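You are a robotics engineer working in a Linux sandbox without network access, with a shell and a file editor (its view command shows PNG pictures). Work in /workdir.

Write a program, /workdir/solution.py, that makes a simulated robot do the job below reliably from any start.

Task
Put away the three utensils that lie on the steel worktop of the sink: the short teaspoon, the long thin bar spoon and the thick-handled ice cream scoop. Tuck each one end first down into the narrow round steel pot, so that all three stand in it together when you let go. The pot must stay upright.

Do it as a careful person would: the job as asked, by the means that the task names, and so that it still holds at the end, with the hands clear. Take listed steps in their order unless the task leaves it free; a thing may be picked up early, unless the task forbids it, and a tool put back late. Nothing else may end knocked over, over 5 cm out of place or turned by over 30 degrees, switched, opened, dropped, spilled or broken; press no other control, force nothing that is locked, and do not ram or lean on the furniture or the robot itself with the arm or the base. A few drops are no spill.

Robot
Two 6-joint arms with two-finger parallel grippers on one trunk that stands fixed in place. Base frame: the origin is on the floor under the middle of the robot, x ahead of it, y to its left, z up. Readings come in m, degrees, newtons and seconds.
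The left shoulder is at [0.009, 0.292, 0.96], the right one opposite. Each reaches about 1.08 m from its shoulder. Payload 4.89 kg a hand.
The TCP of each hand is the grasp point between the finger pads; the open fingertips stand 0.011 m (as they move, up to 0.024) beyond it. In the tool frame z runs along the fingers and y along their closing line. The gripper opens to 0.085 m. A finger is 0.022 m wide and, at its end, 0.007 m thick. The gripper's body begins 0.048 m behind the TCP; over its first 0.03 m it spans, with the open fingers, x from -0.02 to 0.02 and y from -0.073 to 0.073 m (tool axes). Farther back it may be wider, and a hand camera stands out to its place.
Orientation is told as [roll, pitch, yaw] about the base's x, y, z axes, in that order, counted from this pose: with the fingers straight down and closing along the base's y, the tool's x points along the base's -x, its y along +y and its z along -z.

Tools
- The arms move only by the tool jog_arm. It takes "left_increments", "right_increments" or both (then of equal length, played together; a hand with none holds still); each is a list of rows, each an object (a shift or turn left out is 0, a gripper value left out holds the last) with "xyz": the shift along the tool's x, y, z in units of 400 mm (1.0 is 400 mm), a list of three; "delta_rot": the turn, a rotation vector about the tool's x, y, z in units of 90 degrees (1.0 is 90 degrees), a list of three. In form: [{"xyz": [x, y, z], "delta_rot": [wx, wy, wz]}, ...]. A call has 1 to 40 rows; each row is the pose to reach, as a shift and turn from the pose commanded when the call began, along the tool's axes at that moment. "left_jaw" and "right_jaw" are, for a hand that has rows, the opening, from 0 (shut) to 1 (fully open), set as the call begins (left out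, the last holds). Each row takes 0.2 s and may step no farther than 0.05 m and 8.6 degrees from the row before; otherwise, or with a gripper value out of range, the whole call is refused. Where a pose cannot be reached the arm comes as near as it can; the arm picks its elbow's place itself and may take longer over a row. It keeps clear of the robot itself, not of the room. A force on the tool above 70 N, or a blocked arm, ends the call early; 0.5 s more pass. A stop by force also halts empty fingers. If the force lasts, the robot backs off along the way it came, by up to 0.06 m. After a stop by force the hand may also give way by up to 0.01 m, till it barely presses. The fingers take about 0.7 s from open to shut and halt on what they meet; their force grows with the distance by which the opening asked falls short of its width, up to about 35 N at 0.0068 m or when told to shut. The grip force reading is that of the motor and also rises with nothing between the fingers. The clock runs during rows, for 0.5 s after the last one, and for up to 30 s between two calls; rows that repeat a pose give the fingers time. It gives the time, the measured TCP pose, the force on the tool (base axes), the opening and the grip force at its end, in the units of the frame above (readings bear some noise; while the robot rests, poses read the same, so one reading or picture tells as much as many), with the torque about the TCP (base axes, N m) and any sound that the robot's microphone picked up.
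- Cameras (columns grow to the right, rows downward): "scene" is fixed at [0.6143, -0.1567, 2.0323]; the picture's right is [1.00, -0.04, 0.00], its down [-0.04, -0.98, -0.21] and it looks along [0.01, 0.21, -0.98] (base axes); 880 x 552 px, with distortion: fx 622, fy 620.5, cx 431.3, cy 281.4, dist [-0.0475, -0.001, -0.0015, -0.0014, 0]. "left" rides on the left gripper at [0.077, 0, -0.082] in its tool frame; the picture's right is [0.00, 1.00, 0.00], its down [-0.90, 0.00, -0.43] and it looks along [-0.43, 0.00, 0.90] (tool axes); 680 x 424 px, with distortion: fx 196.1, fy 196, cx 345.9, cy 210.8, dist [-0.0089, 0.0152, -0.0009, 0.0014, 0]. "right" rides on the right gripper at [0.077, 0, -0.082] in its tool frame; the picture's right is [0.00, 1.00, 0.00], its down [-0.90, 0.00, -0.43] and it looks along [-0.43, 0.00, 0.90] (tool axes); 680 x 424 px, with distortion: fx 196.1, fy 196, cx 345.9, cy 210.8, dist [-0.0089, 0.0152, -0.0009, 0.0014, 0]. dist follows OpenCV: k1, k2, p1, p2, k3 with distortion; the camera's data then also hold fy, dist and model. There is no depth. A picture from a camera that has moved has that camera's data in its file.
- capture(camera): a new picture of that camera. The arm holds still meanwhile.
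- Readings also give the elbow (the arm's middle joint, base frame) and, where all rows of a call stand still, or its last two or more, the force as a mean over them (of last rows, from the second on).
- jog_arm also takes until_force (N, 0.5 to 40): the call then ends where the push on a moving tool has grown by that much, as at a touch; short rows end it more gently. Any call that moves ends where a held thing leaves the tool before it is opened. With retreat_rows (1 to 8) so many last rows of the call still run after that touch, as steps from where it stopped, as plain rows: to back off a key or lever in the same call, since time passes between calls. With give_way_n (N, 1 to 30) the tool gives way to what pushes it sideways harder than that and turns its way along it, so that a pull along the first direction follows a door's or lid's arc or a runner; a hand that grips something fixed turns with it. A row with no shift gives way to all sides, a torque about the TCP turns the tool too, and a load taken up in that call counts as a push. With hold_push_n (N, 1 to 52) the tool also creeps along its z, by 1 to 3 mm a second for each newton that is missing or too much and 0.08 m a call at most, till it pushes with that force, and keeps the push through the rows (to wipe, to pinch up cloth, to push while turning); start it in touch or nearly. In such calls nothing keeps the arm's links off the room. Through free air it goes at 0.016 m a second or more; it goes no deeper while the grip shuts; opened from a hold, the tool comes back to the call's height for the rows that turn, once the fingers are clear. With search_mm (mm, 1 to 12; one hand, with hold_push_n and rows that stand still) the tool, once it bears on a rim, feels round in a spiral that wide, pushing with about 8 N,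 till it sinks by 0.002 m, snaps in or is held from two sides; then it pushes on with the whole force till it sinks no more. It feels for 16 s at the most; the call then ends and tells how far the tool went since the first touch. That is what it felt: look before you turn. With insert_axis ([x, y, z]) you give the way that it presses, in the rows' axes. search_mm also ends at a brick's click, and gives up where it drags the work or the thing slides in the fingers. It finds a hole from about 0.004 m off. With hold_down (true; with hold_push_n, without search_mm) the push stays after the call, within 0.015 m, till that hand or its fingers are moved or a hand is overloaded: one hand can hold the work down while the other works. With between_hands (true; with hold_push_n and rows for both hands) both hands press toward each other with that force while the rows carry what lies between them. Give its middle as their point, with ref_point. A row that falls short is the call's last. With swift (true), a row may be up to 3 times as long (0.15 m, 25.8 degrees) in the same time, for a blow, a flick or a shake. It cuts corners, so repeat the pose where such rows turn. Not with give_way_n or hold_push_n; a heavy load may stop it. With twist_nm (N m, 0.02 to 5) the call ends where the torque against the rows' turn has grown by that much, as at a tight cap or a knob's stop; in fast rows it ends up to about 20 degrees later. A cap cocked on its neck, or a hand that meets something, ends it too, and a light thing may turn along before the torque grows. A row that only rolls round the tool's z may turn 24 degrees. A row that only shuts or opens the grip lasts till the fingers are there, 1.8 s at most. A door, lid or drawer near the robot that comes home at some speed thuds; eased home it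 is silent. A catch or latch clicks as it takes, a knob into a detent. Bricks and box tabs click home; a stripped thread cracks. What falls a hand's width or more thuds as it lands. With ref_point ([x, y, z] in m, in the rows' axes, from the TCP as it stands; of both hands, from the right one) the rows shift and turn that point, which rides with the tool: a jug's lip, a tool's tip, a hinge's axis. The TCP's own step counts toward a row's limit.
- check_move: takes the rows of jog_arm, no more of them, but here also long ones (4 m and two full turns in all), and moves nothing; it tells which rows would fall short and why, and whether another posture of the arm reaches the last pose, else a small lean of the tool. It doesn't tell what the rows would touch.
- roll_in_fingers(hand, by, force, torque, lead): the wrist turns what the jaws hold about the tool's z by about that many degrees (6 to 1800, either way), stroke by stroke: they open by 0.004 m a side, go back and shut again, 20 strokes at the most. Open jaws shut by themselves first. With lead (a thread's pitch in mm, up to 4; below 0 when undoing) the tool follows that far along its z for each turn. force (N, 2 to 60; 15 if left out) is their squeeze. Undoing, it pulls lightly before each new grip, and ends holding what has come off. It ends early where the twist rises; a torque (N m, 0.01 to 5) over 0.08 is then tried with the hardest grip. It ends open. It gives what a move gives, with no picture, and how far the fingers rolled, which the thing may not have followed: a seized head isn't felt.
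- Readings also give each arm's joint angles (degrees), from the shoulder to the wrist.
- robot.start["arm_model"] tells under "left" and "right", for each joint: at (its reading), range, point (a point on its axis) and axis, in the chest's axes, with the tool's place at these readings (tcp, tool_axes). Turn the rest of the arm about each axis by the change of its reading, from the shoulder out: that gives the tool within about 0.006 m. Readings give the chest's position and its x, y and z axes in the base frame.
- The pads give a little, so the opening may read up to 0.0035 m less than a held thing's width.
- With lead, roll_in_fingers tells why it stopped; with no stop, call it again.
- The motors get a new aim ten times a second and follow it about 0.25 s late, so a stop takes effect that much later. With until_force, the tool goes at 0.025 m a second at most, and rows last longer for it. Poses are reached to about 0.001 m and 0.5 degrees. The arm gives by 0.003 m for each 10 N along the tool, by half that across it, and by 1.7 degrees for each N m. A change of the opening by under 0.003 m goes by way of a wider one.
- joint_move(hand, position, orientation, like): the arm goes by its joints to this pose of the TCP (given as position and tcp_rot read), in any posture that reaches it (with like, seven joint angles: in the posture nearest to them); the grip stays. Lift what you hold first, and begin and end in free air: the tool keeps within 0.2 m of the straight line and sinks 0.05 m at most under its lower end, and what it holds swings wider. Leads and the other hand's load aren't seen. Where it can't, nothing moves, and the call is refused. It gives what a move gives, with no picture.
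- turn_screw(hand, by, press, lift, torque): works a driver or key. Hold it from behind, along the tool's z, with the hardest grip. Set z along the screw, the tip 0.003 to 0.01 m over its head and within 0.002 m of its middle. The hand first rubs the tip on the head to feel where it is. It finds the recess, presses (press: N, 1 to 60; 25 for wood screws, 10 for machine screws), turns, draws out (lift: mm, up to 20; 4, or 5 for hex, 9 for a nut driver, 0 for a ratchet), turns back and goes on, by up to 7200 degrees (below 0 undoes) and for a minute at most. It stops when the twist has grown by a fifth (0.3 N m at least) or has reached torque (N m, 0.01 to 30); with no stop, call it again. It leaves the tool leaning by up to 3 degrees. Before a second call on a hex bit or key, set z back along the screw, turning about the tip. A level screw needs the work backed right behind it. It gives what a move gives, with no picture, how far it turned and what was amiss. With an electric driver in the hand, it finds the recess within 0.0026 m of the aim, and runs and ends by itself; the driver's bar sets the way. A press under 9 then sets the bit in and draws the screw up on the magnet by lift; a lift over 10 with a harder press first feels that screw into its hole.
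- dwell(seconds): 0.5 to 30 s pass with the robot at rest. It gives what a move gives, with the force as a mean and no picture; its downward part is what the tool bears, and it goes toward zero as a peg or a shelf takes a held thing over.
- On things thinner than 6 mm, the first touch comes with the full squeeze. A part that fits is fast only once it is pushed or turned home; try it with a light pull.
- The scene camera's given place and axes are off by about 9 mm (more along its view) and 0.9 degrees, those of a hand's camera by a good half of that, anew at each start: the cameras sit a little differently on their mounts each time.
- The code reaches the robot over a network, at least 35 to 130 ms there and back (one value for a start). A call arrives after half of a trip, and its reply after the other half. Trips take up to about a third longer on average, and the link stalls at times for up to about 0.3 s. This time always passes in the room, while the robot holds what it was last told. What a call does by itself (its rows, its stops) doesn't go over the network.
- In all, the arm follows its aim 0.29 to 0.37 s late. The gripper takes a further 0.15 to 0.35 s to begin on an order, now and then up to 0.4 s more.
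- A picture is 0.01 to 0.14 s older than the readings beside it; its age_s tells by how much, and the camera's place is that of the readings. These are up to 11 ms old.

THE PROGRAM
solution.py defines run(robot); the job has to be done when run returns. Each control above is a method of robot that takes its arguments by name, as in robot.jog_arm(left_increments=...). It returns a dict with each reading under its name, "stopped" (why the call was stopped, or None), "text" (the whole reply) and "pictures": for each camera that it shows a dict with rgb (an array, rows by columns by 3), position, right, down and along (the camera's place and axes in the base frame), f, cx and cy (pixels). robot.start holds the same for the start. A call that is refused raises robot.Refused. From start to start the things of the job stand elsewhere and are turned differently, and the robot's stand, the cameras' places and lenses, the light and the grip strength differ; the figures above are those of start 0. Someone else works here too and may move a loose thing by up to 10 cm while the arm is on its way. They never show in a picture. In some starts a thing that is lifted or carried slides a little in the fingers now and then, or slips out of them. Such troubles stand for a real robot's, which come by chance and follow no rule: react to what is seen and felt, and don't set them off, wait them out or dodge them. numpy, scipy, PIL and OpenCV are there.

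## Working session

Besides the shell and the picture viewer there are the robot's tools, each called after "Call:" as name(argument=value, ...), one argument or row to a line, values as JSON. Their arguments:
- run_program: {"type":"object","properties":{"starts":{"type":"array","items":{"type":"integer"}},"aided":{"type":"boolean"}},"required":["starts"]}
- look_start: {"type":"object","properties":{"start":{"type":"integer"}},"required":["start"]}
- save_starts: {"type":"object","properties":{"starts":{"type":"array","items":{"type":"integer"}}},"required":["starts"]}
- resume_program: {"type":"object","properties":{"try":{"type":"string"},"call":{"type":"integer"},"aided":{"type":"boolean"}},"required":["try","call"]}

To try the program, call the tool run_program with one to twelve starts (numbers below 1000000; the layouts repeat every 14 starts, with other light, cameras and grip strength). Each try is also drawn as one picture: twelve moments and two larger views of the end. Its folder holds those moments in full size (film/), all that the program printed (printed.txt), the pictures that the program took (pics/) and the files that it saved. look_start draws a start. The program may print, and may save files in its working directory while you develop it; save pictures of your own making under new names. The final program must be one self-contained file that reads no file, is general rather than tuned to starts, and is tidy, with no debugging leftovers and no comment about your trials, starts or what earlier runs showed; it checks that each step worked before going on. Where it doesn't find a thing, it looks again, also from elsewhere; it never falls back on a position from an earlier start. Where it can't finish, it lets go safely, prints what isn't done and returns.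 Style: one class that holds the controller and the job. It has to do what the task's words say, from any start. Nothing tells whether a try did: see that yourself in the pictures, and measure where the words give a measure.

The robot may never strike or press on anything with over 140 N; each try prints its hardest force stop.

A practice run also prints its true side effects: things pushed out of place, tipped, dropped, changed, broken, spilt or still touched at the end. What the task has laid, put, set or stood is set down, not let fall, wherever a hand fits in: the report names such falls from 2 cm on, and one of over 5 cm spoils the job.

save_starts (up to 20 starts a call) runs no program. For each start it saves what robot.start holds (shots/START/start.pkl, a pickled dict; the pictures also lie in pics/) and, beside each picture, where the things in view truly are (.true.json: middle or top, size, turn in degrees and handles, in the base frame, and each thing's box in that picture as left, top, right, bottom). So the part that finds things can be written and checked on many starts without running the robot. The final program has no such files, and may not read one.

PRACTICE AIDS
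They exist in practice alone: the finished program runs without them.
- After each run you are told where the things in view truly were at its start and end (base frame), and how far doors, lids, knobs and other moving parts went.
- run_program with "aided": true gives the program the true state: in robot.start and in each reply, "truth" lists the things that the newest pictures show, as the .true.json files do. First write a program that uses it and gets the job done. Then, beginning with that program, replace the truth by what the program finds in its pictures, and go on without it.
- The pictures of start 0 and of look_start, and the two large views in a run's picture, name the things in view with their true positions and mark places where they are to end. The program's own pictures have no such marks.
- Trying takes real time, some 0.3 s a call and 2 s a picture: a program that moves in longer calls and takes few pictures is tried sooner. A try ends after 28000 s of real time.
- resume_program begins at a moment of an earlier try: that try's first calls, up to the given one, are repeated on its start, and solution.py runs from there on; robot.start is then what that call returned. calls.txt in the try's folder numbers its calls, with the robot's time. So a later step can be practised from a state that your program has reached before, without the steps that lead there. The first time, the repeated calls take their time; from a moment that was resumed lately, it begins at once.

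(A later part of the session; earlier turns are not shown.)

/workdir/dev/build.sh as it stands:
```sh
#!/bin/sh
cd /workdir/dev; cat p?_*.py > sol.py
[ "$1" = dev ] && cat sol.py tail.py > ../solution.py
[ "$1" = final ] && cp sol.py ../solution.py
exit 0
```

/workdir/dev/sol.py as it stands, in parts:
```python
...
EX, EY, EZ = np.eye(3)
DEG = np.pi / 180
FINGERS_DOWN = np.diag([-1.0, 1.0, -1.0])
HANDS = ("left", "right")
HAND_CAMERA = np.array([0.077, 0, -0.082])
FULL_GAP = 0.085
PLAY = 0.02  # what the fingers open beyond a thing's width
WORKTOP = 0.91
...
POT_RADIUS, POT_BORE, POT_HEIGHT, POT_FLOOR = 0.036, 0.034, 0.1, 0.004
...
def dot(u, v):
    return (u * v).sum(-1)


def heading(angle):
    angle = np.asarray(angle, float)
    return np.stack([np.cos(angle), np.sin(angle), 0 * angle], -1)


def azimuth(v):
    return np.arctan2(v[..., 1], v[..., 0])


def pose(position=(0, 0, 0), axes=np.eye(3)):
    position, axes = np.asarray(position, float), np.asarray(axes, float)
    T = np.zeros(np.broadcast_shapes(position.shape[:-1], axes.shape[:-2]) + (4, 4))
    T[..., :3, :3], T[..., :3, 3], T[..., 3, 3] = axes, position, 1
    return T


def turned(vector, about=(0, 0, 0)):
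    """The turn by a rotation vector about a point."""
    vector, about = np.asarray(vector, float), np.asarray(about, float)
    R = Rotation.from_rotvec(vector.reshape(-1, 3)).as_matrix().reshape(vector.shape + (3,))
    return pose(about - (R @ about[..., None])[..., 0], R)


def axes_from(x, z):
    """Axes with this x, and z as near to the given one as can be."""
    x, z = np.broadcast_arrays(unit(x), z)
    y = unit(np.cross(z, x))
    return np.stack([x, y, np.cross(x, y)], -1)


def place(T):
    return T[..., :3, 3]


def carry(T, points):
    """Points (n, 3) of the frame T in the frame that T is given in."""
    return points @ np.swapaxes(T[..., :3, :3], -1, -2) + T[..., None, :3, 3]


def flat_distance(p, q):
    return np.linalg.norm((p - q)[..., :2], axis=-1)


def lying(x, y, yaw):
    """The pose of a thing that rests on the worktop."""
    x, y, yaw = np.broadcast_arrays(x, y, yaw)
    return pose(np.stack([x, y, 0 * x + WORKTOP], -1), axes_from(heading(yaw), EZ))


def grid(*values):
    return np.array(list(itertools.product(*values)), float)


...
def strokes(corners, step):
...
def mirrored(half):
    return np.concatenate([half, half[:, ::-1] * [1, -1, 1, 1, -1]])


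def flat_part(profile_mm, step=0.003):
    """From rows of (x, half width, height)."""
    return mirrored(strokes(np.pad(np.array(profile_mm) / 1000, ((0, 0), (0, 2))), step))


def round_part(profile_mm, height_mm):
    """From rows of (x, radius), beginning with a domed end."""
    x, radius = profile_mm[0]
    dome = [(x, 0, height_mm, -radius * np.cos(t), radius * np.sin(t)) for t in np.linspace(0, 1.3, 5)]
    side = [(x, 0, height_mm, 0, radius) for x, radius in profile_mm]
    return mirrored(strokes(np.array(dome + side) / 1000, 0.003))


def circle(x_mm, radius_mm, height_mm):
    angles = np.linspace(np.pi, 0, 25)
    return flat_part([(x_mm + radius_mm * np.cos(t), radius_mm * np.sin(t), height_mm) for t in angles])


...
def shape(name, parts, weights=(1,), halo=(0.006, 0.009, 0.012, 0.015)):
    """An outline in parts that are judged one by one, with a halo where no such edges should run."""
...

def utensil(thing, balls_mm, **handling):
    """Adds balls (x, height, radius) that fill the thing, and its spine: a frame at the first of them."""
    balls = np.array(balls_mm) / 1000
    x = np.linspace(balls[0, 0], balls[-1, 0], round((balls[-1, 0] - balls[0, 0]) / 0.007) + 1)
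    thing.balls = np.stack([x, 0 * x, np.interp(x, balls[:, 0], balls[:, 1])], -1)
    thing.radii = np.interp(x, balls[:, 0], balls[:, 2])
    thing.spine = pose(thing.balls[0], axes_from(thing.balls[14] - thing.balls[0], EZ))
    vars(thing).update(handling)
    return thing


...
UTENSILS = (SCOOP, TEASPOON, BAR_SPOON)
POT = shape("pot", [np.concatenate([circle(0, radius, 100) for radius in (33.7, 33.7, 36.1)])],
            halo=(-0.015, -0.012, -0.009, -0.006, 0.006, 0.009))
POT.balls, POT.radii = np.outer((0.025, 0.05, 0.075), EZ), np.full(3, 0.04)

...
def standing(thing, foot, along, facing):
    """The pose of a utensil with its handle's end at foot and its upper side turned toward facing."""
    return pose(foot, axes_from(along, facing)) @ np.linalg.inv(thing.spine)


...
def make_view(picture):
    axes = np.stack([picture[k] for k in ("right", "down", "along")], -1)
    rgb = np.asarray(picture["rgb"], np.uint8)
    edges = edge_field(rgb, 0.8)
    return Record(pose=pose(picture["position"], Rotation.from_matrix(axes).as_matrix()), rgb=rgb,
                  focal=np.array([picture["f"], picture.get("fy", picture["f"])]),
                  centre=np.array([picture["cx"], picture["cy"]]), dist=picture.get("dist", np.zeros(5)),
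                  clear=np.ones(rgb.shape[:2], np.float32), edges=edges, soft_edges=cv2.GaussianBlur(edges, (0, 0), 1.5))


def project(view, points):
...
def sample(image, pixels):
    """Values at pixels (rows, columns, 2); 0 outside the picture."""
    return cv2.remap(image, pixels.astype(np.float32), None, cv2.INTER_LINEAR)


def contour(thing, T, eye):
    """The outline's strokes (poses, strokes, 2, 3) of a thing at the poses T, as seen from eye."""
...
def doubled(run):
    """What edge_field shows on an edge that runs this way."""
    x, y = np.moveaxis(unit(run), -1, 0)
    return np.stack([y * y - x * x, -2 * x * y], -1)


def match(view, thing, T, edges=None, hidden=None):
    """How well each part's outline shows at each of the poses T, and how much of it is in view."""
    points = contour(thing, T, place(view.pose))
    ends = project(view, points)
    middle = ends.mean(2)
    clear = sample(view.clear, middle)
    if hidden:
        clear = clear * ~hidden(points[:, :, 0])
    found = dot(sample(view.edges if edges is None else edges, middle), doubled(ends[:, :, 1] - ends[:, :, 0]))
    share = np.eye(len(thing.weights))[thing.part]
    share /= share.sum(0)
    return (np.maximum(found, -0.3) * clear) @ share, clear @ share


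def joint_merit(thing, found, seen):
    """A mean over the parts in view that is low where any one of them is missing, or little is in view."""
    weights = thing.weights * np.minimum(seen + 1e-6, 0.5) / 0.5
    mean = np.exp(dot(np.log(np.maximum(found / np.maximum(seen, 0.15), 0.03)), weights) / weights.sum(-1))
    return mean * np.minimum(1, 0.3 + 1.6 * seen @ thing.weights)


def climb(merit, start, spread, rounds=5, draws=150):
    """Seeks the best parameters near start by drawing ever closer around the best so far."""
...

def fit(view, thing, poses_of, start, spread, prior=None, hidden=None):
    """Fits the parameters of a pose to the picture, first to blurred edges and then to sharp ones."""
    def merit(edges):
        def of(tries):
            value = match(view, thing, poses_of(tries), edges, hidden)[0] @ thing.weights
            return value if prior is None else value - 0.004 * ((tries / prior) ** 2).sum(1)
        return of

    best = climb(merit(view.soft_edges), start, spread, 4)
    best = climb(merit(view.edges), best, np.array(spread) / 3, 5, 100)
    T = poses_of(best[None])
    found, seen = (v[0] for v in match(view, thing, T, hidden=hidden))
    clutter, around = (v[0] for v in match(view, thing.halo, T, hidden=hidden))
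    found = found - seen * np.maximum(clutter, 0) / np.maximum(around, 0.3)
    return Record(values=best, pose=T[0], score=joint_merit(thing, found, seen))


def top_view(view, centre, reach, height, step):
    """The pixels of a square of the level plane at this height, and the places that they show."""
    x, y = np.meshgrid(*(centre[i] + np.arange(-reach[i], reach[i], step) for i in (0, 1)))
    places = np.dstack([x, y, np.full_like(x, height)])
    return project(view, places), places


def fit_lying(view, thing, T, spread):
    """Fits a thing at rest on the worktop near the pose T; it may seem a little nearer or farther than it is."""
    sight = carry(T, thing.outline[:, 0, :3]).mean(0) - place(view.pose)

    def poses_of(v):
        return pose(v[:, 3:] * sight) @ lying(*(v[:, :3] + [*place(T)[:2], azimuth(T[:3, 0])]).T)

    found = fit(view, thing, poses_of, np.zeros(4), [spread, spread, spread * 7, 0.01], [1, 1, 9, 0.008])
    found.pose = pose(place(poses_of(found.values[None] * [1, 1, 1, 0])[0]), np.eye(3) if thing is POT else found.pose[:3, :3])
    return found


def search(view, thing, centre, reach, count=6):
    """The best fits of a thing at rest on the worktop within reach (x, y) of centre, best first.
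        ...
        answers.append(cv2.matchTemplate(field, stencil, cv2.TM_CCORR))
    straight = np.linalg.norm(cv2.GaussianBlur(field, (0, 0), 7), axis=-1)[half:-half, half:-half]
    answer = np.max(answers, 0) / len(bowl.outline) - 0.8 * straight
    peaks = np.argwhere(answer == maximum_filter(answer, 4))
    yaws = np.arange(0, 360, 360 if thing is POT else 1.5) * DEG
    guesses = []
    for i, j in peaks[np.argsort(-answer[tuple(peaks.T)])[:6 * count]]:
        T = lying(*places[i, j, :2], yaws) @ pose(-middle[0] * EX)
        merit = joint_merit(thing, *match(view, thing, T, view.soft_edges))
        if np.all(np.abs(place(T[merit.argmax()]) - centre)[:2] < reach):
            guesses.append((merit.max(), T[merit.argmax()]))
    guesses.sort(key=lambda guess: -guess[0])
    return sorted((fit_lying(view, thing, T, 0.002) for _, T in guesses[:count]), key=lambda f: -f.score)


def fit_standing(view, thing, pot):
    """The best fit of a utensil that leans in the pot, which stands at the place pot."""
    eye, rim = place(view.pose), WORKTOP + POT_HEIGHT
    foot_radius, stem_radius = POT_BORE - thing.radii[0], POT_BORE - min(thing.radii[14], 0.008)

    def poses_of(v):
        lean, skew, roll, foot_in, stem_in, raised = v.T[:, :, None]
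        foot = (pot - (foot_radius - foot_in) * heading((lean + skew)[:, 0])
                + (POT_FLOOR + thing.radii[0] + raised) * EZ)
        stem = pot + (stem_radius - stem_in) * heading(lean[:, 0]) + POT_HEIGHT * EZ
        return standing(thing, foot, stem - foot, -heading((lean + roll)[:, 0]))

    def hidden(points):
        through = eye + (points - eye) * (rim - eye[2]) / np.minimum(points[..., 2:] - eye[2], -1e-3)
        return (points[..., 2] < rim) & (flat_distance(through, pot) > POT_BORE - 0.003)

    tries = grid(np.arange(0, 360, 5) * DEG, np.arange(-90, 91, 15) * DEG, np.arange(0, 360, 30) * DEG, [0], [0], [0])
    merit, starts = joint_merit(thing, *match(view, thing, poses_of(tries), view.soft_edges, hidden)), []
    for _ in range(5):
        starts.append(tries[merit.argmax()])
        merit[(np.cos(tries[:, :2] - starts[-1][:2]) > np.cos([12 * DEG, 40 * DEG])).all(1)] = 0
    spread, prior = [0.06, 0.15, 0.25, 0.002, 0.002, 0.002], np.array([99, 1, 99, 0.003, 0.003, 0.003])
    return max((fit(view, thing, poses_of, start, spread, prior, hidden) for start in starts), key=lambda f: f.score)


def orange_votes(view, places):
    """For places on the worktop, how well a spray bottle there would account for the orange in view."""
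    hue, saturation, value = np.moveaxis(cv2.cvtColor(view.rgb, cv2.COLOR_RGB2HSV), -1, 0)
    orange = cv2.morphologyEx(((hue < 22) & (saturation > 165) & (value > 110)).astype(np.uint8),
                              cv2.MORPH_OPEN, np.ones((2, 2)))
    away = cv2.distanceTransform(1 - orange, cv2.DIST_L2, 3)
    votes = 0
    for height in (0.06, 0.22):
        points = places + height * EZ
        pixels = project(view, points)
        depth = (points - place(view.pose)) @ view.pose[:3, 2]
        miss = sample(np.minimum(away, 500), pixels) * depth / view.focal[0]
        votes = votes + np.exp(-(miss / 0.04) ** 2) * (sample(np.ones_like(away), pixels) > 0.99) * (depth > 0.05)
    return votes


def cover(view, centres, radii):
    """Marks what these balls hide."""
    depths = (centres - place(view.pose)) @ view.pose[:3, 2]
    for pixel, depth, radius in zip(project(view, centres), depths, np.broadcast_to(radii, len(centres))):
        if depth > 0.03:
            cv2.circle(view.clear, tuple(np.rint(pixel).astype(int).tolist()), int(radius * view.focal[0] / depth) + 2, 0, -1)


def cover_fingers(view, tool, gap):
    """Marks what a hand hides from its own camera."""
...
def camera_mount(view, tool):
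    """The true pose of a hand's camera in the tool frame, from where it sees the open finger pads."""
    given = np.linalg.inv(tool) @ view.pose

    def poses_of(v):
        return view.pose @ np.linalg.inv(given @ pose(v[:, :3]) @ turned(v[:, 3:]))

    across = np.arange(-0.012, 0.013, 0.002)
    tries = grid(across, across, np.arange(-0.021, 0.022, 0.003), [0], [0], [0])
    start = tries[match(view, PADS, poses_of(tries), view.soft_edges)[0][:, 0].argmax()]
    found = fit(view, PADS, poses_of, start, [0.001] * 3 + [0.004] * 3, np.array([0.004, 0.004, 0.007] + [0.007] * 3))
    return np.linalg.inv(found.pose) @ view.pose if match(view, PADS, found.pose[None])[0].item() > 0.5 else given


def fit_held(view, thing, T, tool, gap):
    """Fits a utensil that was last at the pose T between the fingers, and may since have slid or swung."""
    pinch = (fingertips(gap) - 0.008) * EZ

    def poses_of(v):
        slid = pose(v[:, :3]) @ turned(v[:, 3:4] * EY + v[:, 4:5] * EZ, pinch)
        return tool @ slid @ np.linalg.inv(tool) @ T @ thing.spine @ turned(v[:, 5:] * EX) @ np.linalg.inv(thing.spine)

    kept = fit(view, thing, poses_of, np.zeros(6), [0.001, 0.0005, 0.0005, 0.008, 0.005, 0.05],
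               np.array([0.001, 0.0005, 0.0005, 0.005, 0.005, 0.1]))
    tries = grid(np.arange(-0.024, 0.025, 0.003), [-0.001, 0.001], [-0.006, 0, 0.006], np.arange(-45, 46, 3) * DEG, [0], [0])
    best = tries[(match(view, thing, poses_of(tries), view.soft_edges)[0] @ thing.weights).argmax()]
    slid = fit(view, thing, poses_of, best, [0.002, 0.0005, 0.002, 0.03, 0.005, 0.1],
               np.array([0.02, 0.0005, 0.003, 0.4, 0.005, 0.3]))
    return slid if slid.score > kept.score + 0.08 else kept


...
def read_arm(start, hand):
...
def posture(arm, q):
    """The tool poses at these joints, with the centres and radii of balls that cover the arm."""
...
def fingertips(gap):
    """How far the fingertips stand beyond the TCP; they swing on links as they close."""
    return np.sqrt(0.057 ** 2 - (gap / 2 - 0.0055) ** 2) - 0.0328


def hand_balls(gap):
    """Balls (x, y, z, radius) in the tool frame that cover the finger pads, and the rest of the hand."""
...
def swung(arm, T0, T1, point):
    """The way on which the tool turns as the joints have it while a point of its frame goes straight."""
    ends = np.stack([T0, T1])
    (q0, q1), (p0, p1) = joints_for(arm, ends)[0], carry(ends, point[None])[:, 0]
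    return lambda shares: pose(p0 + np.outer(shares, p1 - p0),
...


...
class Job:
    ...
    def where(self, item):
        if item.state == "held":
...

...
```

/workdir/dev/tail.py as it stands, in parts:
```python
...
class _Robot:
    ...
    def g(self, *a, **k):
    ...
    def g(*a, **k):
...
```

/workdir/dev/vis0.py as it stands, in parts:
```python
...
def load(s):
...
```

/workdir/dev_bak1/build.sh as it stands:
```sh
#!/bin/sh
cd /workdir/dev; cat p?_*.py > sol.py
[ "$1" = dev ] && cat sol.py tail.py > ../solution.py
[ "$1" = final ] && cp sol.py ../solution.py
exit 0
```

View /workdir/m0.png

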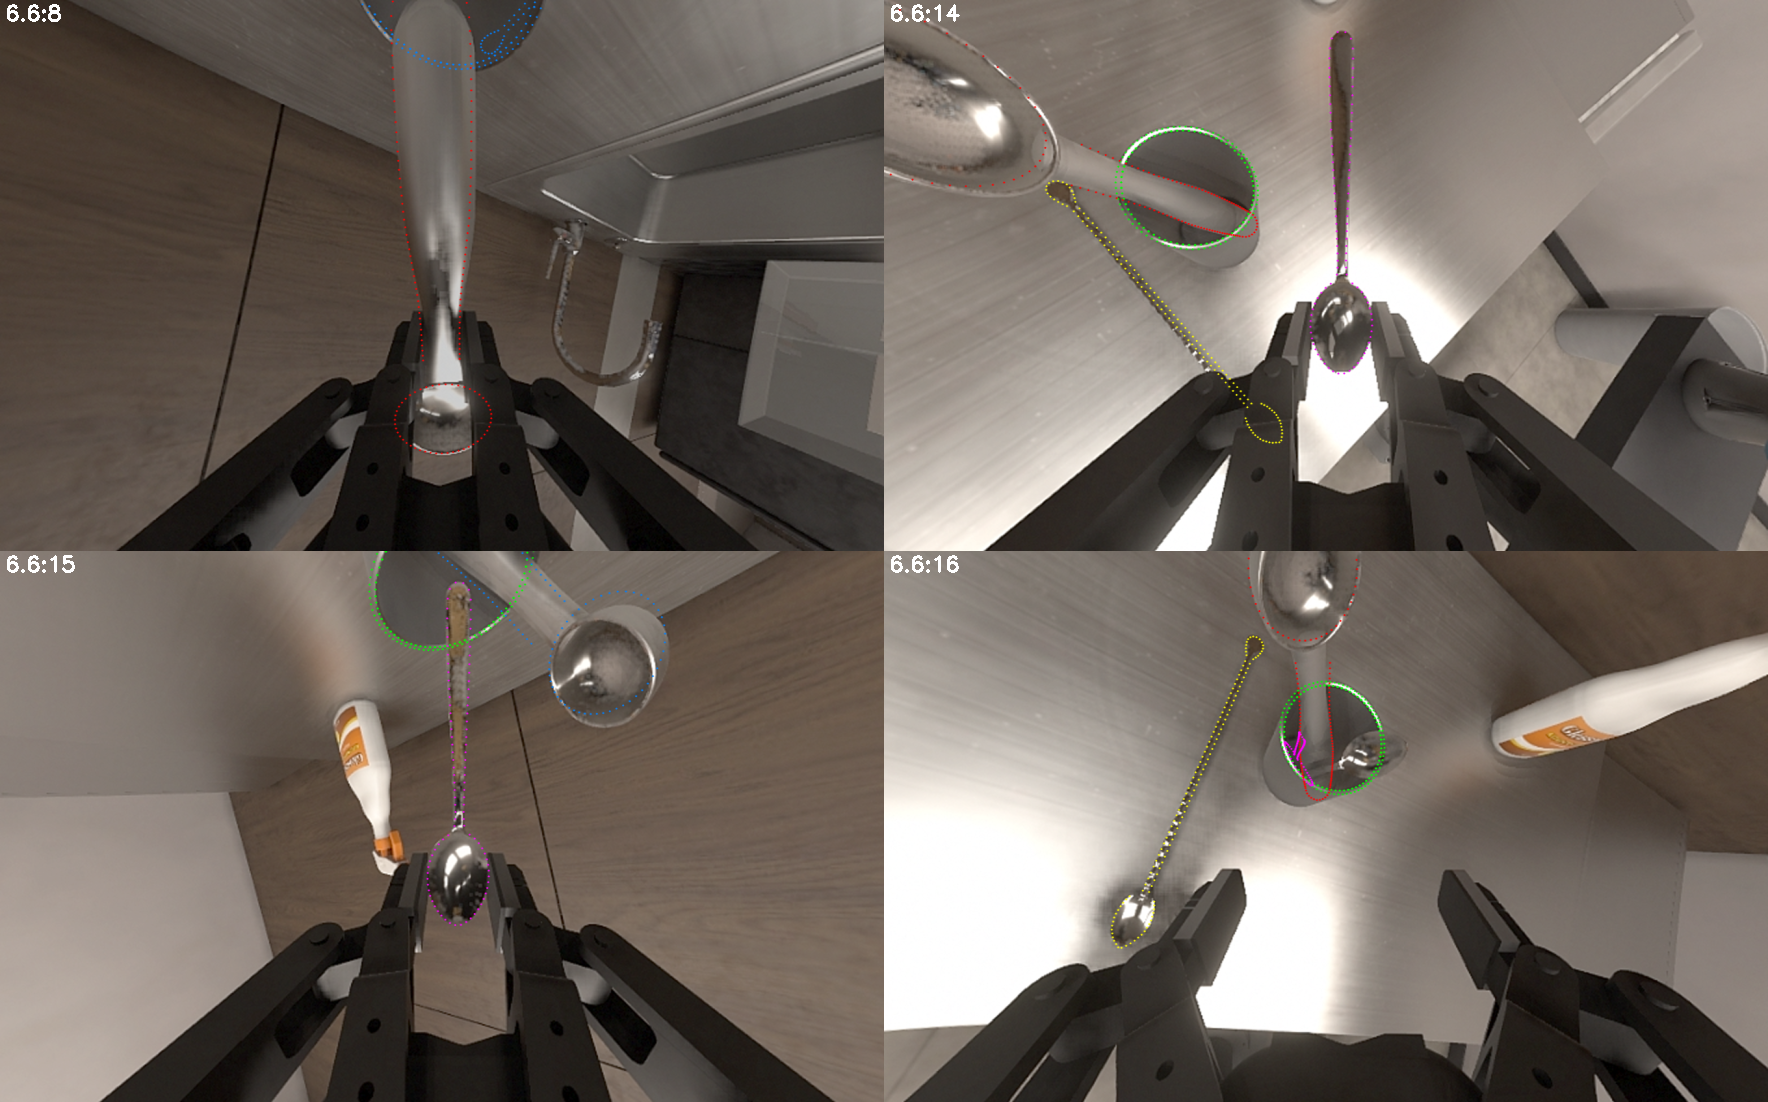

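```bash
cd /workdir/dev; python - <<'E'
from vis0 import load
import pickle,glob
d,t=load(0)
for k,v in t.items(): print(k,{a:b for a,b in v.items() if a!='name'})
for s in range(14):
    d,t=load(s); print(s,' | '.join(f"{k[:4]} {v['centre'][0]:.2f} {v['centre'][1]:.2f} {v['yaw']:.0f}" for k,v in t.items()))
for r in ('005_start2','006_start3'):
    f=sorted(glob.glob(f'/workdir/runs/{r}/obs*.pkl'))[-1]; o=pickle.load(open(f,'rb'))
    print(r,{k:(v['centre'],v['size'],v['yaw'],v['tilt']) for k,v in o['truth'].items()})
E
grep -v "^    \[" ../runs/005_start2/printed.txt | cut -c1-230 | tail -25; python ob.py pot 5.2:33 6.3:36 6.3:35 6.3:34
```

```text
ice cream scoop {'centre': [0.874, -0.265, 0.923], 'size': [0.19, 0.048, 0.026], 'yaw': -179.0, 'tilt': 0, 'foot_top_z': [0.91, 0.936], 'handles': [[0.917, -0.264, 0.923]], 'box': [537, 471, 647, 500]}
steel spoon pot {'centre': [0.846, -0.108, 0.96], 'size': [0.072, 0.072, 0.1], 'yaw': -103.0, 'tilt': 0, 'foot_top_z': [0.91, 1.01], 'box': [547, 367, 602, 412]}
teaspoon {'centre': [0.753, 0.303, 0.917], 'size': [0.14, 0.029, 0.014], 'yaw': 127.0, 'tilt': 0, 'foot_top_z': [0.91, 0.924], 'handles': [[0.765, 0.287, 0.917]], 'box': [477, 147, 526, 204]}
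bar spoon {'centre': [0.738, -0.04, 0.914], 'size': [0.29, 0.024, 0.007], 'yaw': 104.0, 'tilt': 0, 'foot_top_z': [0.91, 0.917], 'handles': [[0.749, -0.082, 0.913]], 'box': [477, 280, 533, 435]}
0 ice  0.87 -0.27 -179 | stee 0.85 -0.11 -103 | teas 0.75 0.30 127 | bar  0.74 -0.04 104
1 ice  0.88 -0.05 151 | stee 0.93 0.30 30 | teas 0.71 0.37 149 | bar  0.65 0.13 -84
2 ice  0.82 -0.25 -110 | stee 0.84 0.10 139 | teas 0.77 0.26 67 | bar  0.68 -0.00 -67
3 ice  0.77 -0.21 118 | stee 0.68 0.08 58 | teas 0.96 0.18 22 | bar  0.63 -0.15 98
4 ice  0.73 -0.23 -45 | stee 0.90 -0.01 -174 | teas 0.85 0.17 107 | bar  0.72 0.24 65
5 ice  0.73 -0.15 -91 | stee 0.79 0.17 55 | teas 0.67 0.31 -23 | bar  0.66 0.04 86
6 ice  0.75 0.11 -71 | stee 0.87 0.16 -165 | teas 0.70 0.36 140 | bar  0.83 0.24 179
7 ice  0.68 -0.05 122 | stee 0.95 0.30 -138 | teas 0.75 0.42 39 | bar  0.68 0.20 64
8 ice  0.88 -0.03 -73 | stee 0.76 0.27 -144 | teas 0.92 0.38 -124 | bar  0.67 0.12 -87
9 ice  0.85 -0.02 111 | stee 0.82 0.16 -79 | teas 0.69 0.33 -14 | bar  0.71 -0.05 -95
10 ice  0.96 -0.03 6 | stee 0.91 0.07 3 | teas 0.82 0.20 -81 | bar  0.72 0.00 -87
11 ice  0.81 -0.11 -109 | stee 0.92 0.07 23 | teas 0.94 0.20 -119 | bar  0.66 0.03 94
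12 ice  0.79 -0.26 -121 | stee 0.67 0.12 -27 | teas 0.72 0.28 155 | bar  0.66 -0.14 89
13 ice  0.88 0.02 -32 | stee 0.99 0.19 -114 | teas 0.66 0.26 63 | bar  0.70 0.03 78
LET GO lying [76]
  obs021 [80] t=219.3 right pot:l* d[-1, 1, 0] e3 | bar:l e10 | scoop:s* d[-6, 0, -5] yaw-3 el63/59 | teaspoon:s* d[-1, 0, -4] yaw+5 el62/63  p1.08 b0.32 Si0.63 St0.55
PICK bar spoon right (0.055, 0, False) cost 0.0 t=219.3
  obs022 [83] t=234.2 right pot:l e3 | bar:l e10 | scoop:s | teaspoon:s  b0.37
the bar spoon is not where it was
  obs023 [85] t=237.2 right pot:l e3 | bar:l einf | scoop:s | teaspoon:s  b0.33
  obs024 [89] t=250.1 right pot:l* d[-1, 1, 0] e3 | bar:l* d[2, 3, -1] yaw-0 el0/0 e3 | scoop:s | teaspoon:s  p0.55 b0.63
PICK bar spoon right (0.055, 0, False) cost 0.0 t=250.1
  obs025 [91] t=259.1 right pot:l e3 | bar:l e3 | scoop:s | teaspoon:s  b0.39
the bar spoon is not where it was
  obs026 [93] t=262.2 right pot:l e3 | bar:l einf | scoop:s | teaspoon:s  b0.29
  obs027 [97] t=273.8 right pot:l e3 | bar:l* d[1, 0, -1] yaw-1 el0/0 e4 | scoop:s | teaspoon:s  b0.52
PICK bar spoon right (0.055, 0, False) cost 0.0 t=273.8
  obs028 [99] t=281.4 right pot:l e3 | bar:l e4 | scoop:s | teaspoon:s  b0.38
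the bar spoon is not where it was
  obs029 [101] t=284.4 right pot:l e3 | bar:l einf | scoop:s | teaspoon:s  b0.30
  obs030 [105] t=296.0 right pot:l e3 | bar:l* d[0, -1, -1] yaw-1 el0/0 e4 | scoop:s | teaspoon:s  b0.50
PICK bar spoon right (0.055, 0, False) cost 0.0 t=296.0
  obs031 [107] t=303.6 right pot:l e3 | bar:l e4 | scoop:s | teaspoon:s  b0.38
the bar spoon is not where it was
  obs032 [109] t=306.6 right pot:l e3 | bar:l einf | scoop:s | teaspoon:s  b0.30
  obs033 [113] t=318.0 right pot:l e3 | bar:l* d[3, 0, -1] yaw-1 el0/0 e4 | scoop:s | teaspoon:s  b0.54
the bar spoon is out of reach
the bar spoon is out of reach
END t 328.8 cpu 79 {'pot': 'lying', 'bar spoon': 'lying', 'ice cream scoop': 'standing', 'teaspoon': 'standing'}Traceback (most recent call last):
  File "<stdin>", line 9, in <module>
KeyError: 'size'
```

View /workdir/m0.png

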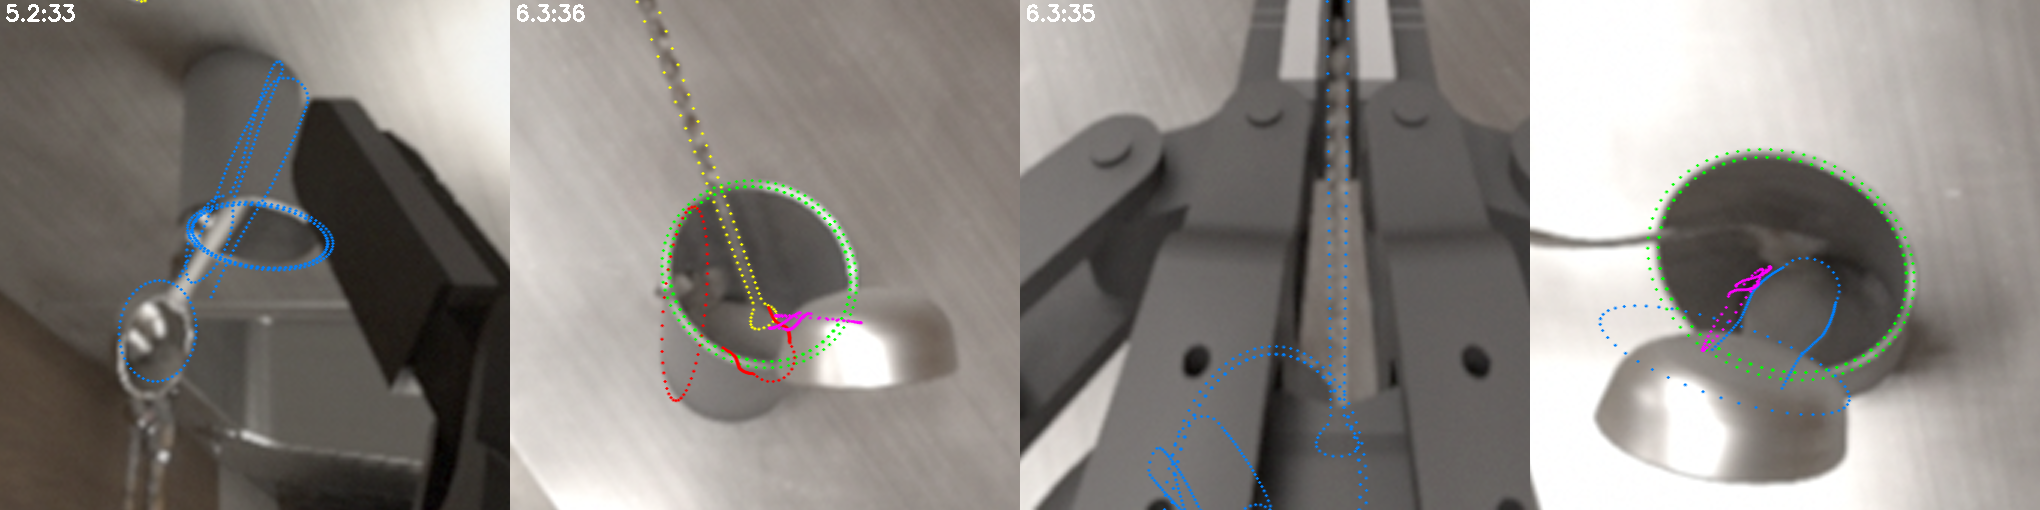

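```bash
cd /workdir/dev; python - <<'E'
import re
s=open('p0_head.py').read()
s=s.replace('HANDS = ("left", "right")\n','HANDS = ("left", "right")\nOTHER = {"left": "right", "right": "left"}\n')
s=s.replace('''def grid(*values):''','''def laid_flat(T):
    return lying(*place(T)[:2], azimuth(T[:3, 0]))


def grid(*values):''')
open('p0_head.py','w').write(s)

s=open('p1_shapes.py').read()
a=s.index('def round_part'); b=s.index('def circle')
s=s[:a]+'''def round_part(profile_mm, height_mm, step=0.003, domed=False):
    """From rows of (x, radius); a dome closes it at the first row."""
    x, radius = profile_mm[0]
    dome = [(x, 0, height_mm, -radius * np.cos(t), radius * np.sin(t)) for t in np.linspace(0, 1.3, 5 * domed)]
    side = [(x, 0, height_mm, 0, radius) for x, radius in profile_mm]
    return mirrored(strokes(np.array(dome + side) / 1000, step))


'''+s[b:]
a=s.index('def utensil('); b=s.index('POT = shape')
s=s[:a]+'''def utensil(thing, balls_mm, side_balls_mm=(), **handling):
    """Adds a chain of balls (x, height, radius) that fill the thing, with pairs (x, y, height, radius)
    beside it where it is wide and flat, and its spine: a frame at its foot, the first of the balls."""
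    corners = np.array(balls_mm) / 1000
    x = np.linspace(corners[0, 0], corners[-1, 0], round((corners[-1, 0] - corners[0, 0]) / 0.007) + 1)
    chain = np.stack([x, 0 * x, *(np.interp(x, corners[:, 0], corners[:, i]) for i in (1, 2))], -1)
    beside = np.reshape(side_balls_mm, (-1, 4)) / 1000
    balls = np.vstack([chain, beside, beside * [1, -1, 1, 1]])
    thing.balls, thing.radii, thing.ends = balls[:, :3], balls[:, 3], chain[[0, -1], :3]
    thing.spine = pose(thing.balls[0], axes_from(thing.balls[14] - thing.balls[0], EZ))
    vars(thing).update(handling)
    return thing


# Handling. grips: (x, height, width) of the places to hold it by on its way into the pot; other_grips:
# further ones that do for shifting it; tilts, rolls: how far the hand may lean along and across it;
# release: the opening that sets it free in the pot.
TEASPOON = utensil(
    shape("teaspoon",
          [flat_part([(24.7, 3.4, 12), (27.6, 7.3, 12), (32.5, 10.7, 12), (39.2, 13.2, 12), (46, 13.9, 12),
                      (53.8, 12.9, 12), (60.6, 10.3, 12), (66.4, 6.3, 12), (69.3, 2.9, 12), (70.3, 0, 12)]),
           flat_part([(-70, 0, 2), (-69, 2.8, 2), (-66, 4.3, 2), (-59, 4.5, 2), (-40, 4.1, 4), (-20, 3.1, 7),
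                      (0, 2.1, 11), (15, 1.7, 13), (22, 2.2, 13)])], (1, 1)),
    [(-66, 2, 4), (-20, 6, 3), (18, 12, 3), (32, 9, 9), (45, 9, 13), (62, 11, 8)],
    grips=[(0.008, 0.012, 0.006)], other_grips=[(-0.025, 0.006, 0.008), (-0.052, 0.002, 0.009)],
    tilts=(0,), rolls=(0,), release=0.038)
SCOOP = utensil(
    shape("ice cream scoop",
          [circle(70.5, 22.8, 22.5),
           round_part([(-83, 12.2), (-65, 13.1), (-45, 13.4), (-25, 13), (-5, 11), (10, 9.6), (25, 9.2),
                       (45, 9.2)], 13, domed=True)], (1, 1), halo=(0.012, 0.015, 0.018, 0.021)),
    [(-83, 13, 12), (-40, 13, 13), (15, 13, 9), (42, 13, 9), (71, 14, 26), (79, 16, 19)],
    grips=[(0.028, 0.013, 0.0185)], other_grips=[(0.0, 0.013, 0.022), (-0.03, 0.013, 0.026)],
    tilts=(12, 20, 4), rolls=(0, -14, 14), release=0.038)
BAR_SPOON = utensil(
    shape("bar spoon",
          [flat_part([(105.5, 3, 5), (106, 8, 5), (112, 10.8, 5), (122, 12, 5), (131, 10.5, 5), (139, 6.3, 5),
                      (145, 0, 5)]),
           round_part([(-120, 2.2), (103, 2.2)], 3.5, step=0.005),
           flat_part([(-145, 0, 3.5), (-144, 4, 3.5), (-141, 6.7, 3.5), (-136, 7.5, 3.5), (-129, 6, 3.5),
                      (-122, 2.5, 3.5)])], (1.5, 2, 0.7)),
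    [(-141, 3.5, 4), (-120, 3.5, 2.5), (100, 3.5, 2.5), (112, 4, 10), (124, 4, 12), (139, 4, 6)],
    [(-137, 3.7, 3.5, 3.8)],
    grips=[(0.055, 0.0035, 0.004), (0.02, 0.0035, 0.004)],
    other_grips=[(-0.02, 0.0035, 0.004), (-0.06, 0.0035, 0.004), (0.085, 0.0035, 0.004)],
    tilts=(0,), rolls=(0,), release=0.03)
UTENSILS = (SCOOP, BAR_SPOON, TEASPOON)  # in the order in which they go in
'''+s[b:]
s=s.replace("POT.balls, POT.radii = np.outer((0.025, 0.05, 0.075), EZ), np.full(3, 0.04)","POT.balls, POT.radii, POT.ends = np.outer((0.025, 0.05, 0.075), EZ), np.full(3, 0.04), np.zeros((1, 3))")
open('p1_shapes.py','w').write(s)

s=open('p2_vision.py').read()
s=s.replace('''                  clear=np.ones(rgb.shape[:2], np.float32), edges=edges, soft_edges=cv2.GaussianBlur(edges, (0, 0), 1.5))
''','''                  clear=np.ones(rgb.shape[:2], np.float32), pot=None,
                  edges=edges, soft_edges=cv2.GaussianBlur(edges, (0, 0), 1.5))
''')
a=s.index('def match('); b=s.index('def joint_merit')
s=s[:a]+'''def behind_wall(points, eye, pot):
    """Which points in the pot its wall hides from eye."""
    rim = WORKTOP + POT_HEIGHT
    through = eye + (points - eye) * (rim - eye[2]) / np.minimum(points[..., 2:] - eye[2], -1e-3)
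    return (points[..., 2] < rim) & (flat_distance(through, pot) > POT_BORE - 0.003)


def probe(view, thing, T, soft):
    """For each of the poses T and each stroke: how well it shows, whether it is in view, and its length in pixels."""
    points = contour(thing, T, place(view.pose))
    ends = project(view, points)
    middle, run = ends.mean(2), ends[:, :, 1] - ends[:, :, 0]
    clear = sample(view.clear, middle)
    if view.pot is not None:
        clear = clear * ~behind_wall(points[:, :, 0], place(view.pose), view.pot)
    found = dot(sample(view.soft_edges if soft else view.edges, middle), doubled(run))
    return np.maximum(found, -0.3), clear, np.linalg.norm(run, axis=-1)


def match(view, thing, T, soft=False):
    """How well each part's outline shows at each of the poses T, and how much of it is in view."""
    found, clear, _ = probe(view, thing, T, soft)
    share = np.eye(len(thing.weights))[thing.part]
    share /= share.sum(0)
    return (found * clear) @ share, clear @ share


def evidence(views, thing, T, soft=False):
    """How many pixels of the outline show in the views at each of the poses T, and how many are in view."""
    shown = seen = 0
    for view in views:
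        found, clear, length = probe(view, thing, T, soft)
        weight = clear * np.minimum(length, 5)
        shown, seen = shown + dot(found, weight), seen + weight.sum(1)
    return shown, seen


'''+s[b:]
a=s.index('def fit(view'); b=s.index('def top_view')
s=s[:a]+'''def refine(merit, start, spread):
    """Fits parameters to pictures, first to blurred edges and then to sharp ones."""
    best = climb(lambda tries: merit(tries, True), start, spread, 4)
    return climb(lambda tries: merit(tries, False), best, np.array(spread) / 3, 5, 100)


def fit(view, thing, poses_of, start, spread, prior):
    """Fits a pose to one view; its score is how well all parts stand out from the clutter round them."""
    def merit(tries, soft):
        return match(view, thing, poses_of(tries), soft)[0] @ thing.weights - 0.004 * ((tries / prior) ** 2).sum(1)

    best = refine(merit, start, spread)
    T = poses_of(best[None])
    (found,), (seen,) = match(view, thing, T)
    (clutter,), (around,) = match(view, thing.halo, T)
    found = found - seen * np.maximum(clutter, 0) / np.maximum(around, 0.3)
    return Record(values=best, pose=T[0], score=joint_merit(thing, found, seen))


def fit_in_space(views, thing, poses_of, tries, spread, oddness, count):
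    """Fits a pose to several views from the best few distinct tries, so as to account for the most edges.

    oddness tells for parameters how many pixels of outline it takes to make them credible.
    """
    def merit(values, soft):
        shown, seen = evidence(views, thing, poses_of(values), soft)
        return shown - (0.15 if soft else 0.25) * seen - oddness(values)

    merits, ends, fits = merit(tries, True), carry(poses_of(tries), thing.ends), []
    for _ in range(count):
        fits.append(refine(merit, tries[merits.argmax()], spread))
        merits[np.linalg.norm(ends - ends[merits.argmax()], axis=-1).max(1) < 0.012] = -np.inf
    best = fits[merit(np.array(fits), False).argmax()]
    T = poses_of(best[None])
    (shown,), (seen,) = evidence(views, thing, T)
    (clutter,), (around,) = evidence(views, thing.halo, T)
    return Record(values=best, pose=T[0], score=(shown - seen * max(clutter, 0) / (around + 1)) / (seen + 40))


'''+s[b:]
s=s.replace('''    found.pose = pose(place(poses_of(found.values[None] * [1, 1, 1, 0])[0]), np.eye(3) if thing is POT else found.pose[:3, :3])
''','''    found.pose = poses_of(found.values[None] * [1, 1, thing is not POT, 0])[0]
''')
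s=s.replace("match(view, thing, T, view.soft_edges)","match(view, thing, T, soft=True)").replace("poses_of(tries), view.soft_edges)[0][:, 0]","poses_of(tries), soft=True)[0][:, 0]")
a=s.index('def fit_standing'); b=s.index('def orange_votes')
s=s[:a]+'''def fit_standing(views, thing, pot):
    """The best fit of a utensil that leans in the pot, which stands at the place pot."""
    foot_radius, stem_radius = POT_BORE - thing.radii[0], POT_BORE - min(thing.radii[14], 0.008)

    def poses_of(v):
        lean, skew, roll, foot_in, stem_in, raised = v.T[:, :, None]
        foot = (pot - (foot_radius - foot_in) * heading((lean + skew)[:, 0])
                + (POT_FLOOR + thing.radii[0] + raised) * EZ)
        stem = pot + (stem_radius - stem_in) * heading(lean[:, 0]) + POT_HEIGHT * EZ
        return standing(thing, foot, stem - foot, -heading((lean + roll)[:, 0]))

    def oddness(v):
        return 2 * v[:, 1] ** 2 + ((v[:, 3:] / np.where(v[:, 3:] > 0, 0.006, 0.002)) ** 2).sum(1)

    tries = grid(np.arange(0, 360, 5) * DEG, np.arange(-100, 101, 20) * DEG, np.arange(0, 360, 40) * DEG, [0], [0], [0])
    return fit_in_space(views, thing, poses_of, tries, [0.06, 0.2, 0.3, 0.003, 0.003, 0.003], oddness, 6)


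'''+s[b:]
a=s.index('def fit_held')
s=s[:a]+'''def fit_held(views, thing, T, tool, gap):
    """Fits a utensil that was taken at the pose T between the fingers, and may since have slid or swung."""
    pinch = (fingertips(gap) - 0.008) * EZ
    usual = np.array([0.003, 0.001, 0.002, 0.03, 0.008, 0.15])

    def poses_of(v):
        slid = pose(v[:, :3]) @ turned(v[:, 3:4] * EY + v[:, 4:5] * EZ, pinch)
        return tool @ slid @ np.linalg.inv(tool) @ T @ thing.spine @ turned(v[:, 5:] * EX) @ np.linalg.inv(thing.spine)

    def oddness(v):
        return 3 * np.log1p((v / usual) ** 2).sum(1) + ((v / usual) ** 2) @ [0.1, 2, 0.2, 0.1, 2, 0.1]

    tries = grid(np.arange(-0.02, 0.021, 0.004), [0], np.arange(-0.009, 0.01, 0.003), np.arange(-30, 31, 1.0) * DEG, [0], [0])
    return fit_in_space(views, thing, poses_of, tries, [0.002, 0.001, 0.002, 0.012, 0.006, 0.15], oddness, 4)


'''
open('p2_vision.py','w').write(s)
E
cat > lyeval.py <<'E'
# lying fits on logged pictures with truth: score at the true place and best false score nearby
import sys,glob,pickle,multiprocessing as mp
from sol import *
cv2.setNumThreads(1)
SH={t.name:t for t in UTENSILS}; SH['steel spoon pot']=POT
s0=pickle.load(open('/workdir/shots/0/start.pkl','rb')); ARMS={h:read_arm(s0,h) for h in HANDS}
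def tool_of(now,h): return pose(now[f'{h}_position'],Rotation.from_euler('xyz',now[f'{h}_tcp_rot'],degrees=True).as_matrix()@FINGERS_DOWN)
def view_of(d):
    s=d['after']; h=d['cam']; now=s['now']; pic=dict(d['pic']); pic['rgb']=cv2.imdecode(pic['rgb'],1); v=make_view(pic)
    for hh in HANDS:
        tool=tool_of(now,hh); gap=float(np.clip(now[f'{hh}_finger_gap'],0,FULL_GAP))
        if hh==h: v.pose=tool@s['mounts'][h]; cover_fingers(v,tool,gap)
        else:
            _,c,r=posture(ARMS[hh],np.delete(now[f'{hh}_joint angles'],2)*DEG); b=np.vstack(hand_balls(gap)); cover(v,np.vstack([c,carry(tool,b[:,:3])]),np.r_[r,b[:,3]])
    return v
def one(f):
    d=pickle.load(open(f,'rb')); out=[]
    if d['cam']=='scene': return out
    v=view_of(d); tr=d['truth']; P={}
    for k,th in SH.items():
        t=tr.get(k)
        if t and t['centre'][2]<0.965-(k!='steel spoon pot')*0.035 and t['centre'][2]>0.9: P[k]=lying(*t['centre'][:2],0 if th is POT else t['yaw']*DEG)
    for k,T in P.items():
        th=SH[k]; vv=Record(**{**vars(v),'clear':v.clear.copy()})
        for o,To in P.items():
            if o!=k and th is not POT: cover(vv,carry(To,SH[o].balls),SH[o].radii)
        for o,it in d['after']['items'].items():
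            if it['state']=='held': cover(vv,carry(tool_of(d['after']['now'],it.get('hand') or d['after']['hand'])@it['pose'],SH[o].balls),SH[o].radii)
            if it['state']=='standing' and it['shown']: cover(vv,carry(d['after']['items']['pot']['pose']@it['pose'],SH[o].balls),SH[o].radii)
        if d['after']['load']==k: continue
        seen=match(vv,th,T[None])[1][0]@th.weights; dist=np.linalg.norm(place(T)-place(v.pose))
        if seen<0.45 or dist>0.55: continue
        f0=fit_lying(vv,th,T,0.002); fs=search(vv,th,place(T),(0.14,0.14))
        err=lambda g: flat_distance(carry(g.pose,th.ends),carry(T,th.ends)).max()
        good=[g for g in fs if err(g)<0.015]; bad=[g for g in fs if flat_distance(place(g.pose),place(T))>0.04]; near=[g for g in fs if err(g)>=0.015 and flat_distance(place(g.pose),place(T))<=0.04]
        out.append(dict(f=f[14:-4],k=k,tilt=tr[k]['tilt'],seen=seen,dist=dist,true=f0.score,err=err(f0),found=max([g.score for g in good],default=0),bad=max([g.score for g in bad],default=0),near=max([g.score for g in near],default=0)))
    return out
if __name__=='__main__':
    files=sorted(sum((glob.glob(f'/workdir/runs/{a}*/obs*.pkl') for a in sys.argv[1:]),[]))
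    with mp.Pool(2) as p: R=sum(p.map(one,files),[])
    pickle.dump(R,open('/tmp/ly.pkl','wb'))
    for k in SH:
        r=[x for x in R if x['k']==k]; g=lambda n:np.array([x[n] for x in r])
        print(k,len(r)); 
        for n in('true','found','bad','near'): print('  ',n,np.percentile(g(n),[0,5,25,50,75,95,100]).round(2))
        print('   err',np.percentile(g('err')*1000,[50,75,95,100]).round(1))
        for x in r:
            if x['true']<0.45 or x['bad']>0.55 or x['found']<x['true']-0.2 or x['near']>x['true']-0.05: print('      ',x['f'],' '.join(f'{n} {x[n]:.2f}' for n in('tilt','seen','dist','true','found','bad','near')),f"err {x['err']*1000:.0f}")
E
./build.sh none; time python lyeval.py 005 006
```

```text
ice cream scoop 27
   true [0.25 0.64 0.73 0.76 0.83 0.87 0.88]
   found [0.   0.16 0.68 0.75 0.8  0.87 0.88]
   bad [0.   0.11 0.24 0.28 0.34 0.5  0.79]
   near [0.   0.   0.   0.21 0.26 0.44 0.55]
   err [1.7 2.2 5.8 6.2]
       005_start2/obs000 tilt 0.00 seen 0.54 dist 0.47 true 0.25 found 0.00 bad 0.23 near 0.00 err 6
       006_start0/obs018 tilt 1.00 seen 0.93 dist 0.15 true 0.83 found 0.00 bad 0.79 near 0.26 err 2
bar spoon 68
   true [0.39 0.46 0.61 0.7  0.8  0.87 1.  ]
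   found [0.   0.   0.44 0.63 0.78 0.83 1.  ]
   bad [0.   0.09 0.28 0.33 0.37 0.45 0.6 ]
   near [0.   0.   0.   0.   0.32 0.46 0.61]
   err [3.  4.3 8.  8.6]
       005_start2/obs005 tilt 1.00 seen 0.46 dist 0.32 true 0.61 found 0.22 bad 0.28 near 0.61 err 8
       005_start2/obs014 tilt 1.00 seen 1.00 dist 0.21 true 0.75 found 0.00 bad 0.31 near 0.00 err 4
       005_start2/obs015 tilt 1.00 seen 1.00 dist 0.18 true 0.67 found 0.00 bad 0.34 near 0.38 err 4
       005_start2/obs026 tilt 0.00 seen 0.76 dist 0.17 true 0.44 found 0.41 bad 0.25 near 0.00 err 4
       005_start2/obs032 tilt 0.00 seen 0.78 dist 0.17 true 0.43 found 0.43 bad 0.27 near 0.00 err 8
       006_start0/obs006 tilt 0.00 seen 0.61 dist 0.19 true 0.75 found 0.00 bad 0.34 near 0.39 err 3
       006_start0/obs008 tilt 0.00 seen 0.49 dist 0.17 true 0.83 found 0.00 bad 0.31 near 0.00 err 3
       006_start0/obs012 tilt 0.00 seen 0.64 dist 0.42 true 0.99 found 0.00 bad 0.38 near 0.37 err 1
       006_start0/obs027 tilt 0.00 seen 0.52 dist 0.29 true 0.83 found 0.00 bad 0.34 near 0.31 err 2
       006_start0/obs028 tilt 6.00 seen 0.78 dist 0.20 true 0.70 found 0.00 bad 0.35 near 0.48 err 2
       006_start3/obs001 tilt 0.00 seen 0.84 dist 0.25 true 0.70 found 0.70 bad 0.59 near 0.38 err 2
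       006_start6/obs000 tilt 0.00 seen 0.51 dist 0.27 true 0.88 found 0.00 bad 0.40 near 0.51 err 2
       006_start6/obs001 tilt 0.00 seen 0.70 dist 0.27 true 0.64 found 0.61 bad 0.60 near 0.00 err 2
       006_start6/obs004 tilt 0.00 seen 0.58 dist 0.26 true 0.72 found 0.00 bad 0.24 near 0.27 err 6
       006_start6/obs007 tilt 0.00 seen 0.50 dist 0.29 true 0.85 found 0.00 bad 0.29 near 0.49 err 2
       006_start6/obs014 tilt 0.00 seen 0.46 dist 0.27 true 0.60 found 0.00 bad 0.33 near 0.33 err 8
       006_start6/obs016 tilt 0.00 seen 1.00 dist 0.26 true 0.39 found 0.39 bad 0.26 near 0.20 err 1
       006_start8/obs014 tilt 0.00 seen 0.53 dist 0.27 true 0.88 found 0.00 bad 0.31 near 0.40 err 2
teaspoon 45
   true [0.39 0.45 0.55 0.62 0.75 0.93 0.94]
   found [0.   0.   0.53 0.6  0.72 0.93 0.94]
   bad [0.   0.16 0.33 0.37 0.46 0.61 0.74]
   near [0.   0.   0.   0.   0.28 0.41 0.64]
   err [ 2.9  4.5  7.7 14.5]
       005_start2/obs009 tilt 0.00 seen 1.00 dist 0.16 true 0.64 found 0.64 bad 0.57 near 0.23 err 2
       006_start3/obs001 tilt 0.00 seen 0.46 dist 0.48 true 0.47 found 0.00 bad 0.62 near 0.00 err 14
       006_start3/obs004 tilt 0.00 seen 0.61 dist 0.44 true 0.75 found 0.52 bad 0.00 near 0.32 err 5
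       006_start6/obs001 tilt 0.00 seen 0.50 dist 0.33 true 0.53 found 0.00 bad 0.74 near 0.64 err 9
       006_start8/obs004 tilt 13.00 seen 0.84 dist 0.37 true 0.39 found 0.00 bad 0.40 near 0.00 err 7
       006_start8/obs008 tilt 13.00 seen 0.71 dist 0.37 true 0.40 found 0.00 bad 0.69 near 0.00 err 5
       006_start8/obs016 tilt 13.00 seen 0.70 dist 0.22 true 0.45 found 0.48 bad 0.36 near 0.00 err 5
       006_start8/obs025 tilt 176.00 seen 1.00 dist 0.17 true 0.66 found 0.00 bad 0.58 near 0.25 err 7
       006_start8/obs028 tilt 176.00 seen 1.00 dist 0.17 true 0.67 found 0.00 bad 0.58 near 0.00 err 7
steel spoon pot 65
   true [0.4  0.54 0.69 0.78 0.86 0.9  0.94]
   found [0.   0.52 0.68 0.78 0.86 0.9  0.94]
   bad [0.16 0.19 0.27 0.31 0.4  0.54 0.82]
   near [0.   0.   0.   0.   0.16 0.27 0.42]
   err [1.6 2.2 4.5 7.6]
       005_start2/obs013 tilt 0.00 seen 0.75 dist 0.28 true 0.66 found 0.66 bad 0.63 near 0.00 err 3
       005_start2/obs024 tilt 0.00 seen 1.00 dist 0.40 true 0.40 found 0.39 bad 0.39 near 0.00 err 2
       006_start6/obs009 tilt 0.00 seen 0.80 dist 0.27 true 0.94 found 0.94 bad 0.58 near 0.12 err 1
       006_start6/obs026 tilt 0.00 seen 0.51 dist 0.20 true 0.71 found 0.19 bad 0.30 near 0.16 err 2
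       006_start8/obs014 tilt 0.00 seen 0.78 dist 0.27 true 0.85 found 0.85 bad 0.82 near 0.00 err 2
       006_start8/obs025 tilt 0.00 seen 0.46 dist 0.29 true 0.60 found 0.00 bad 0.46 near 0.42 err 3
real	1m10.562s
user	2m15.417s
sys	0m1.055s
```

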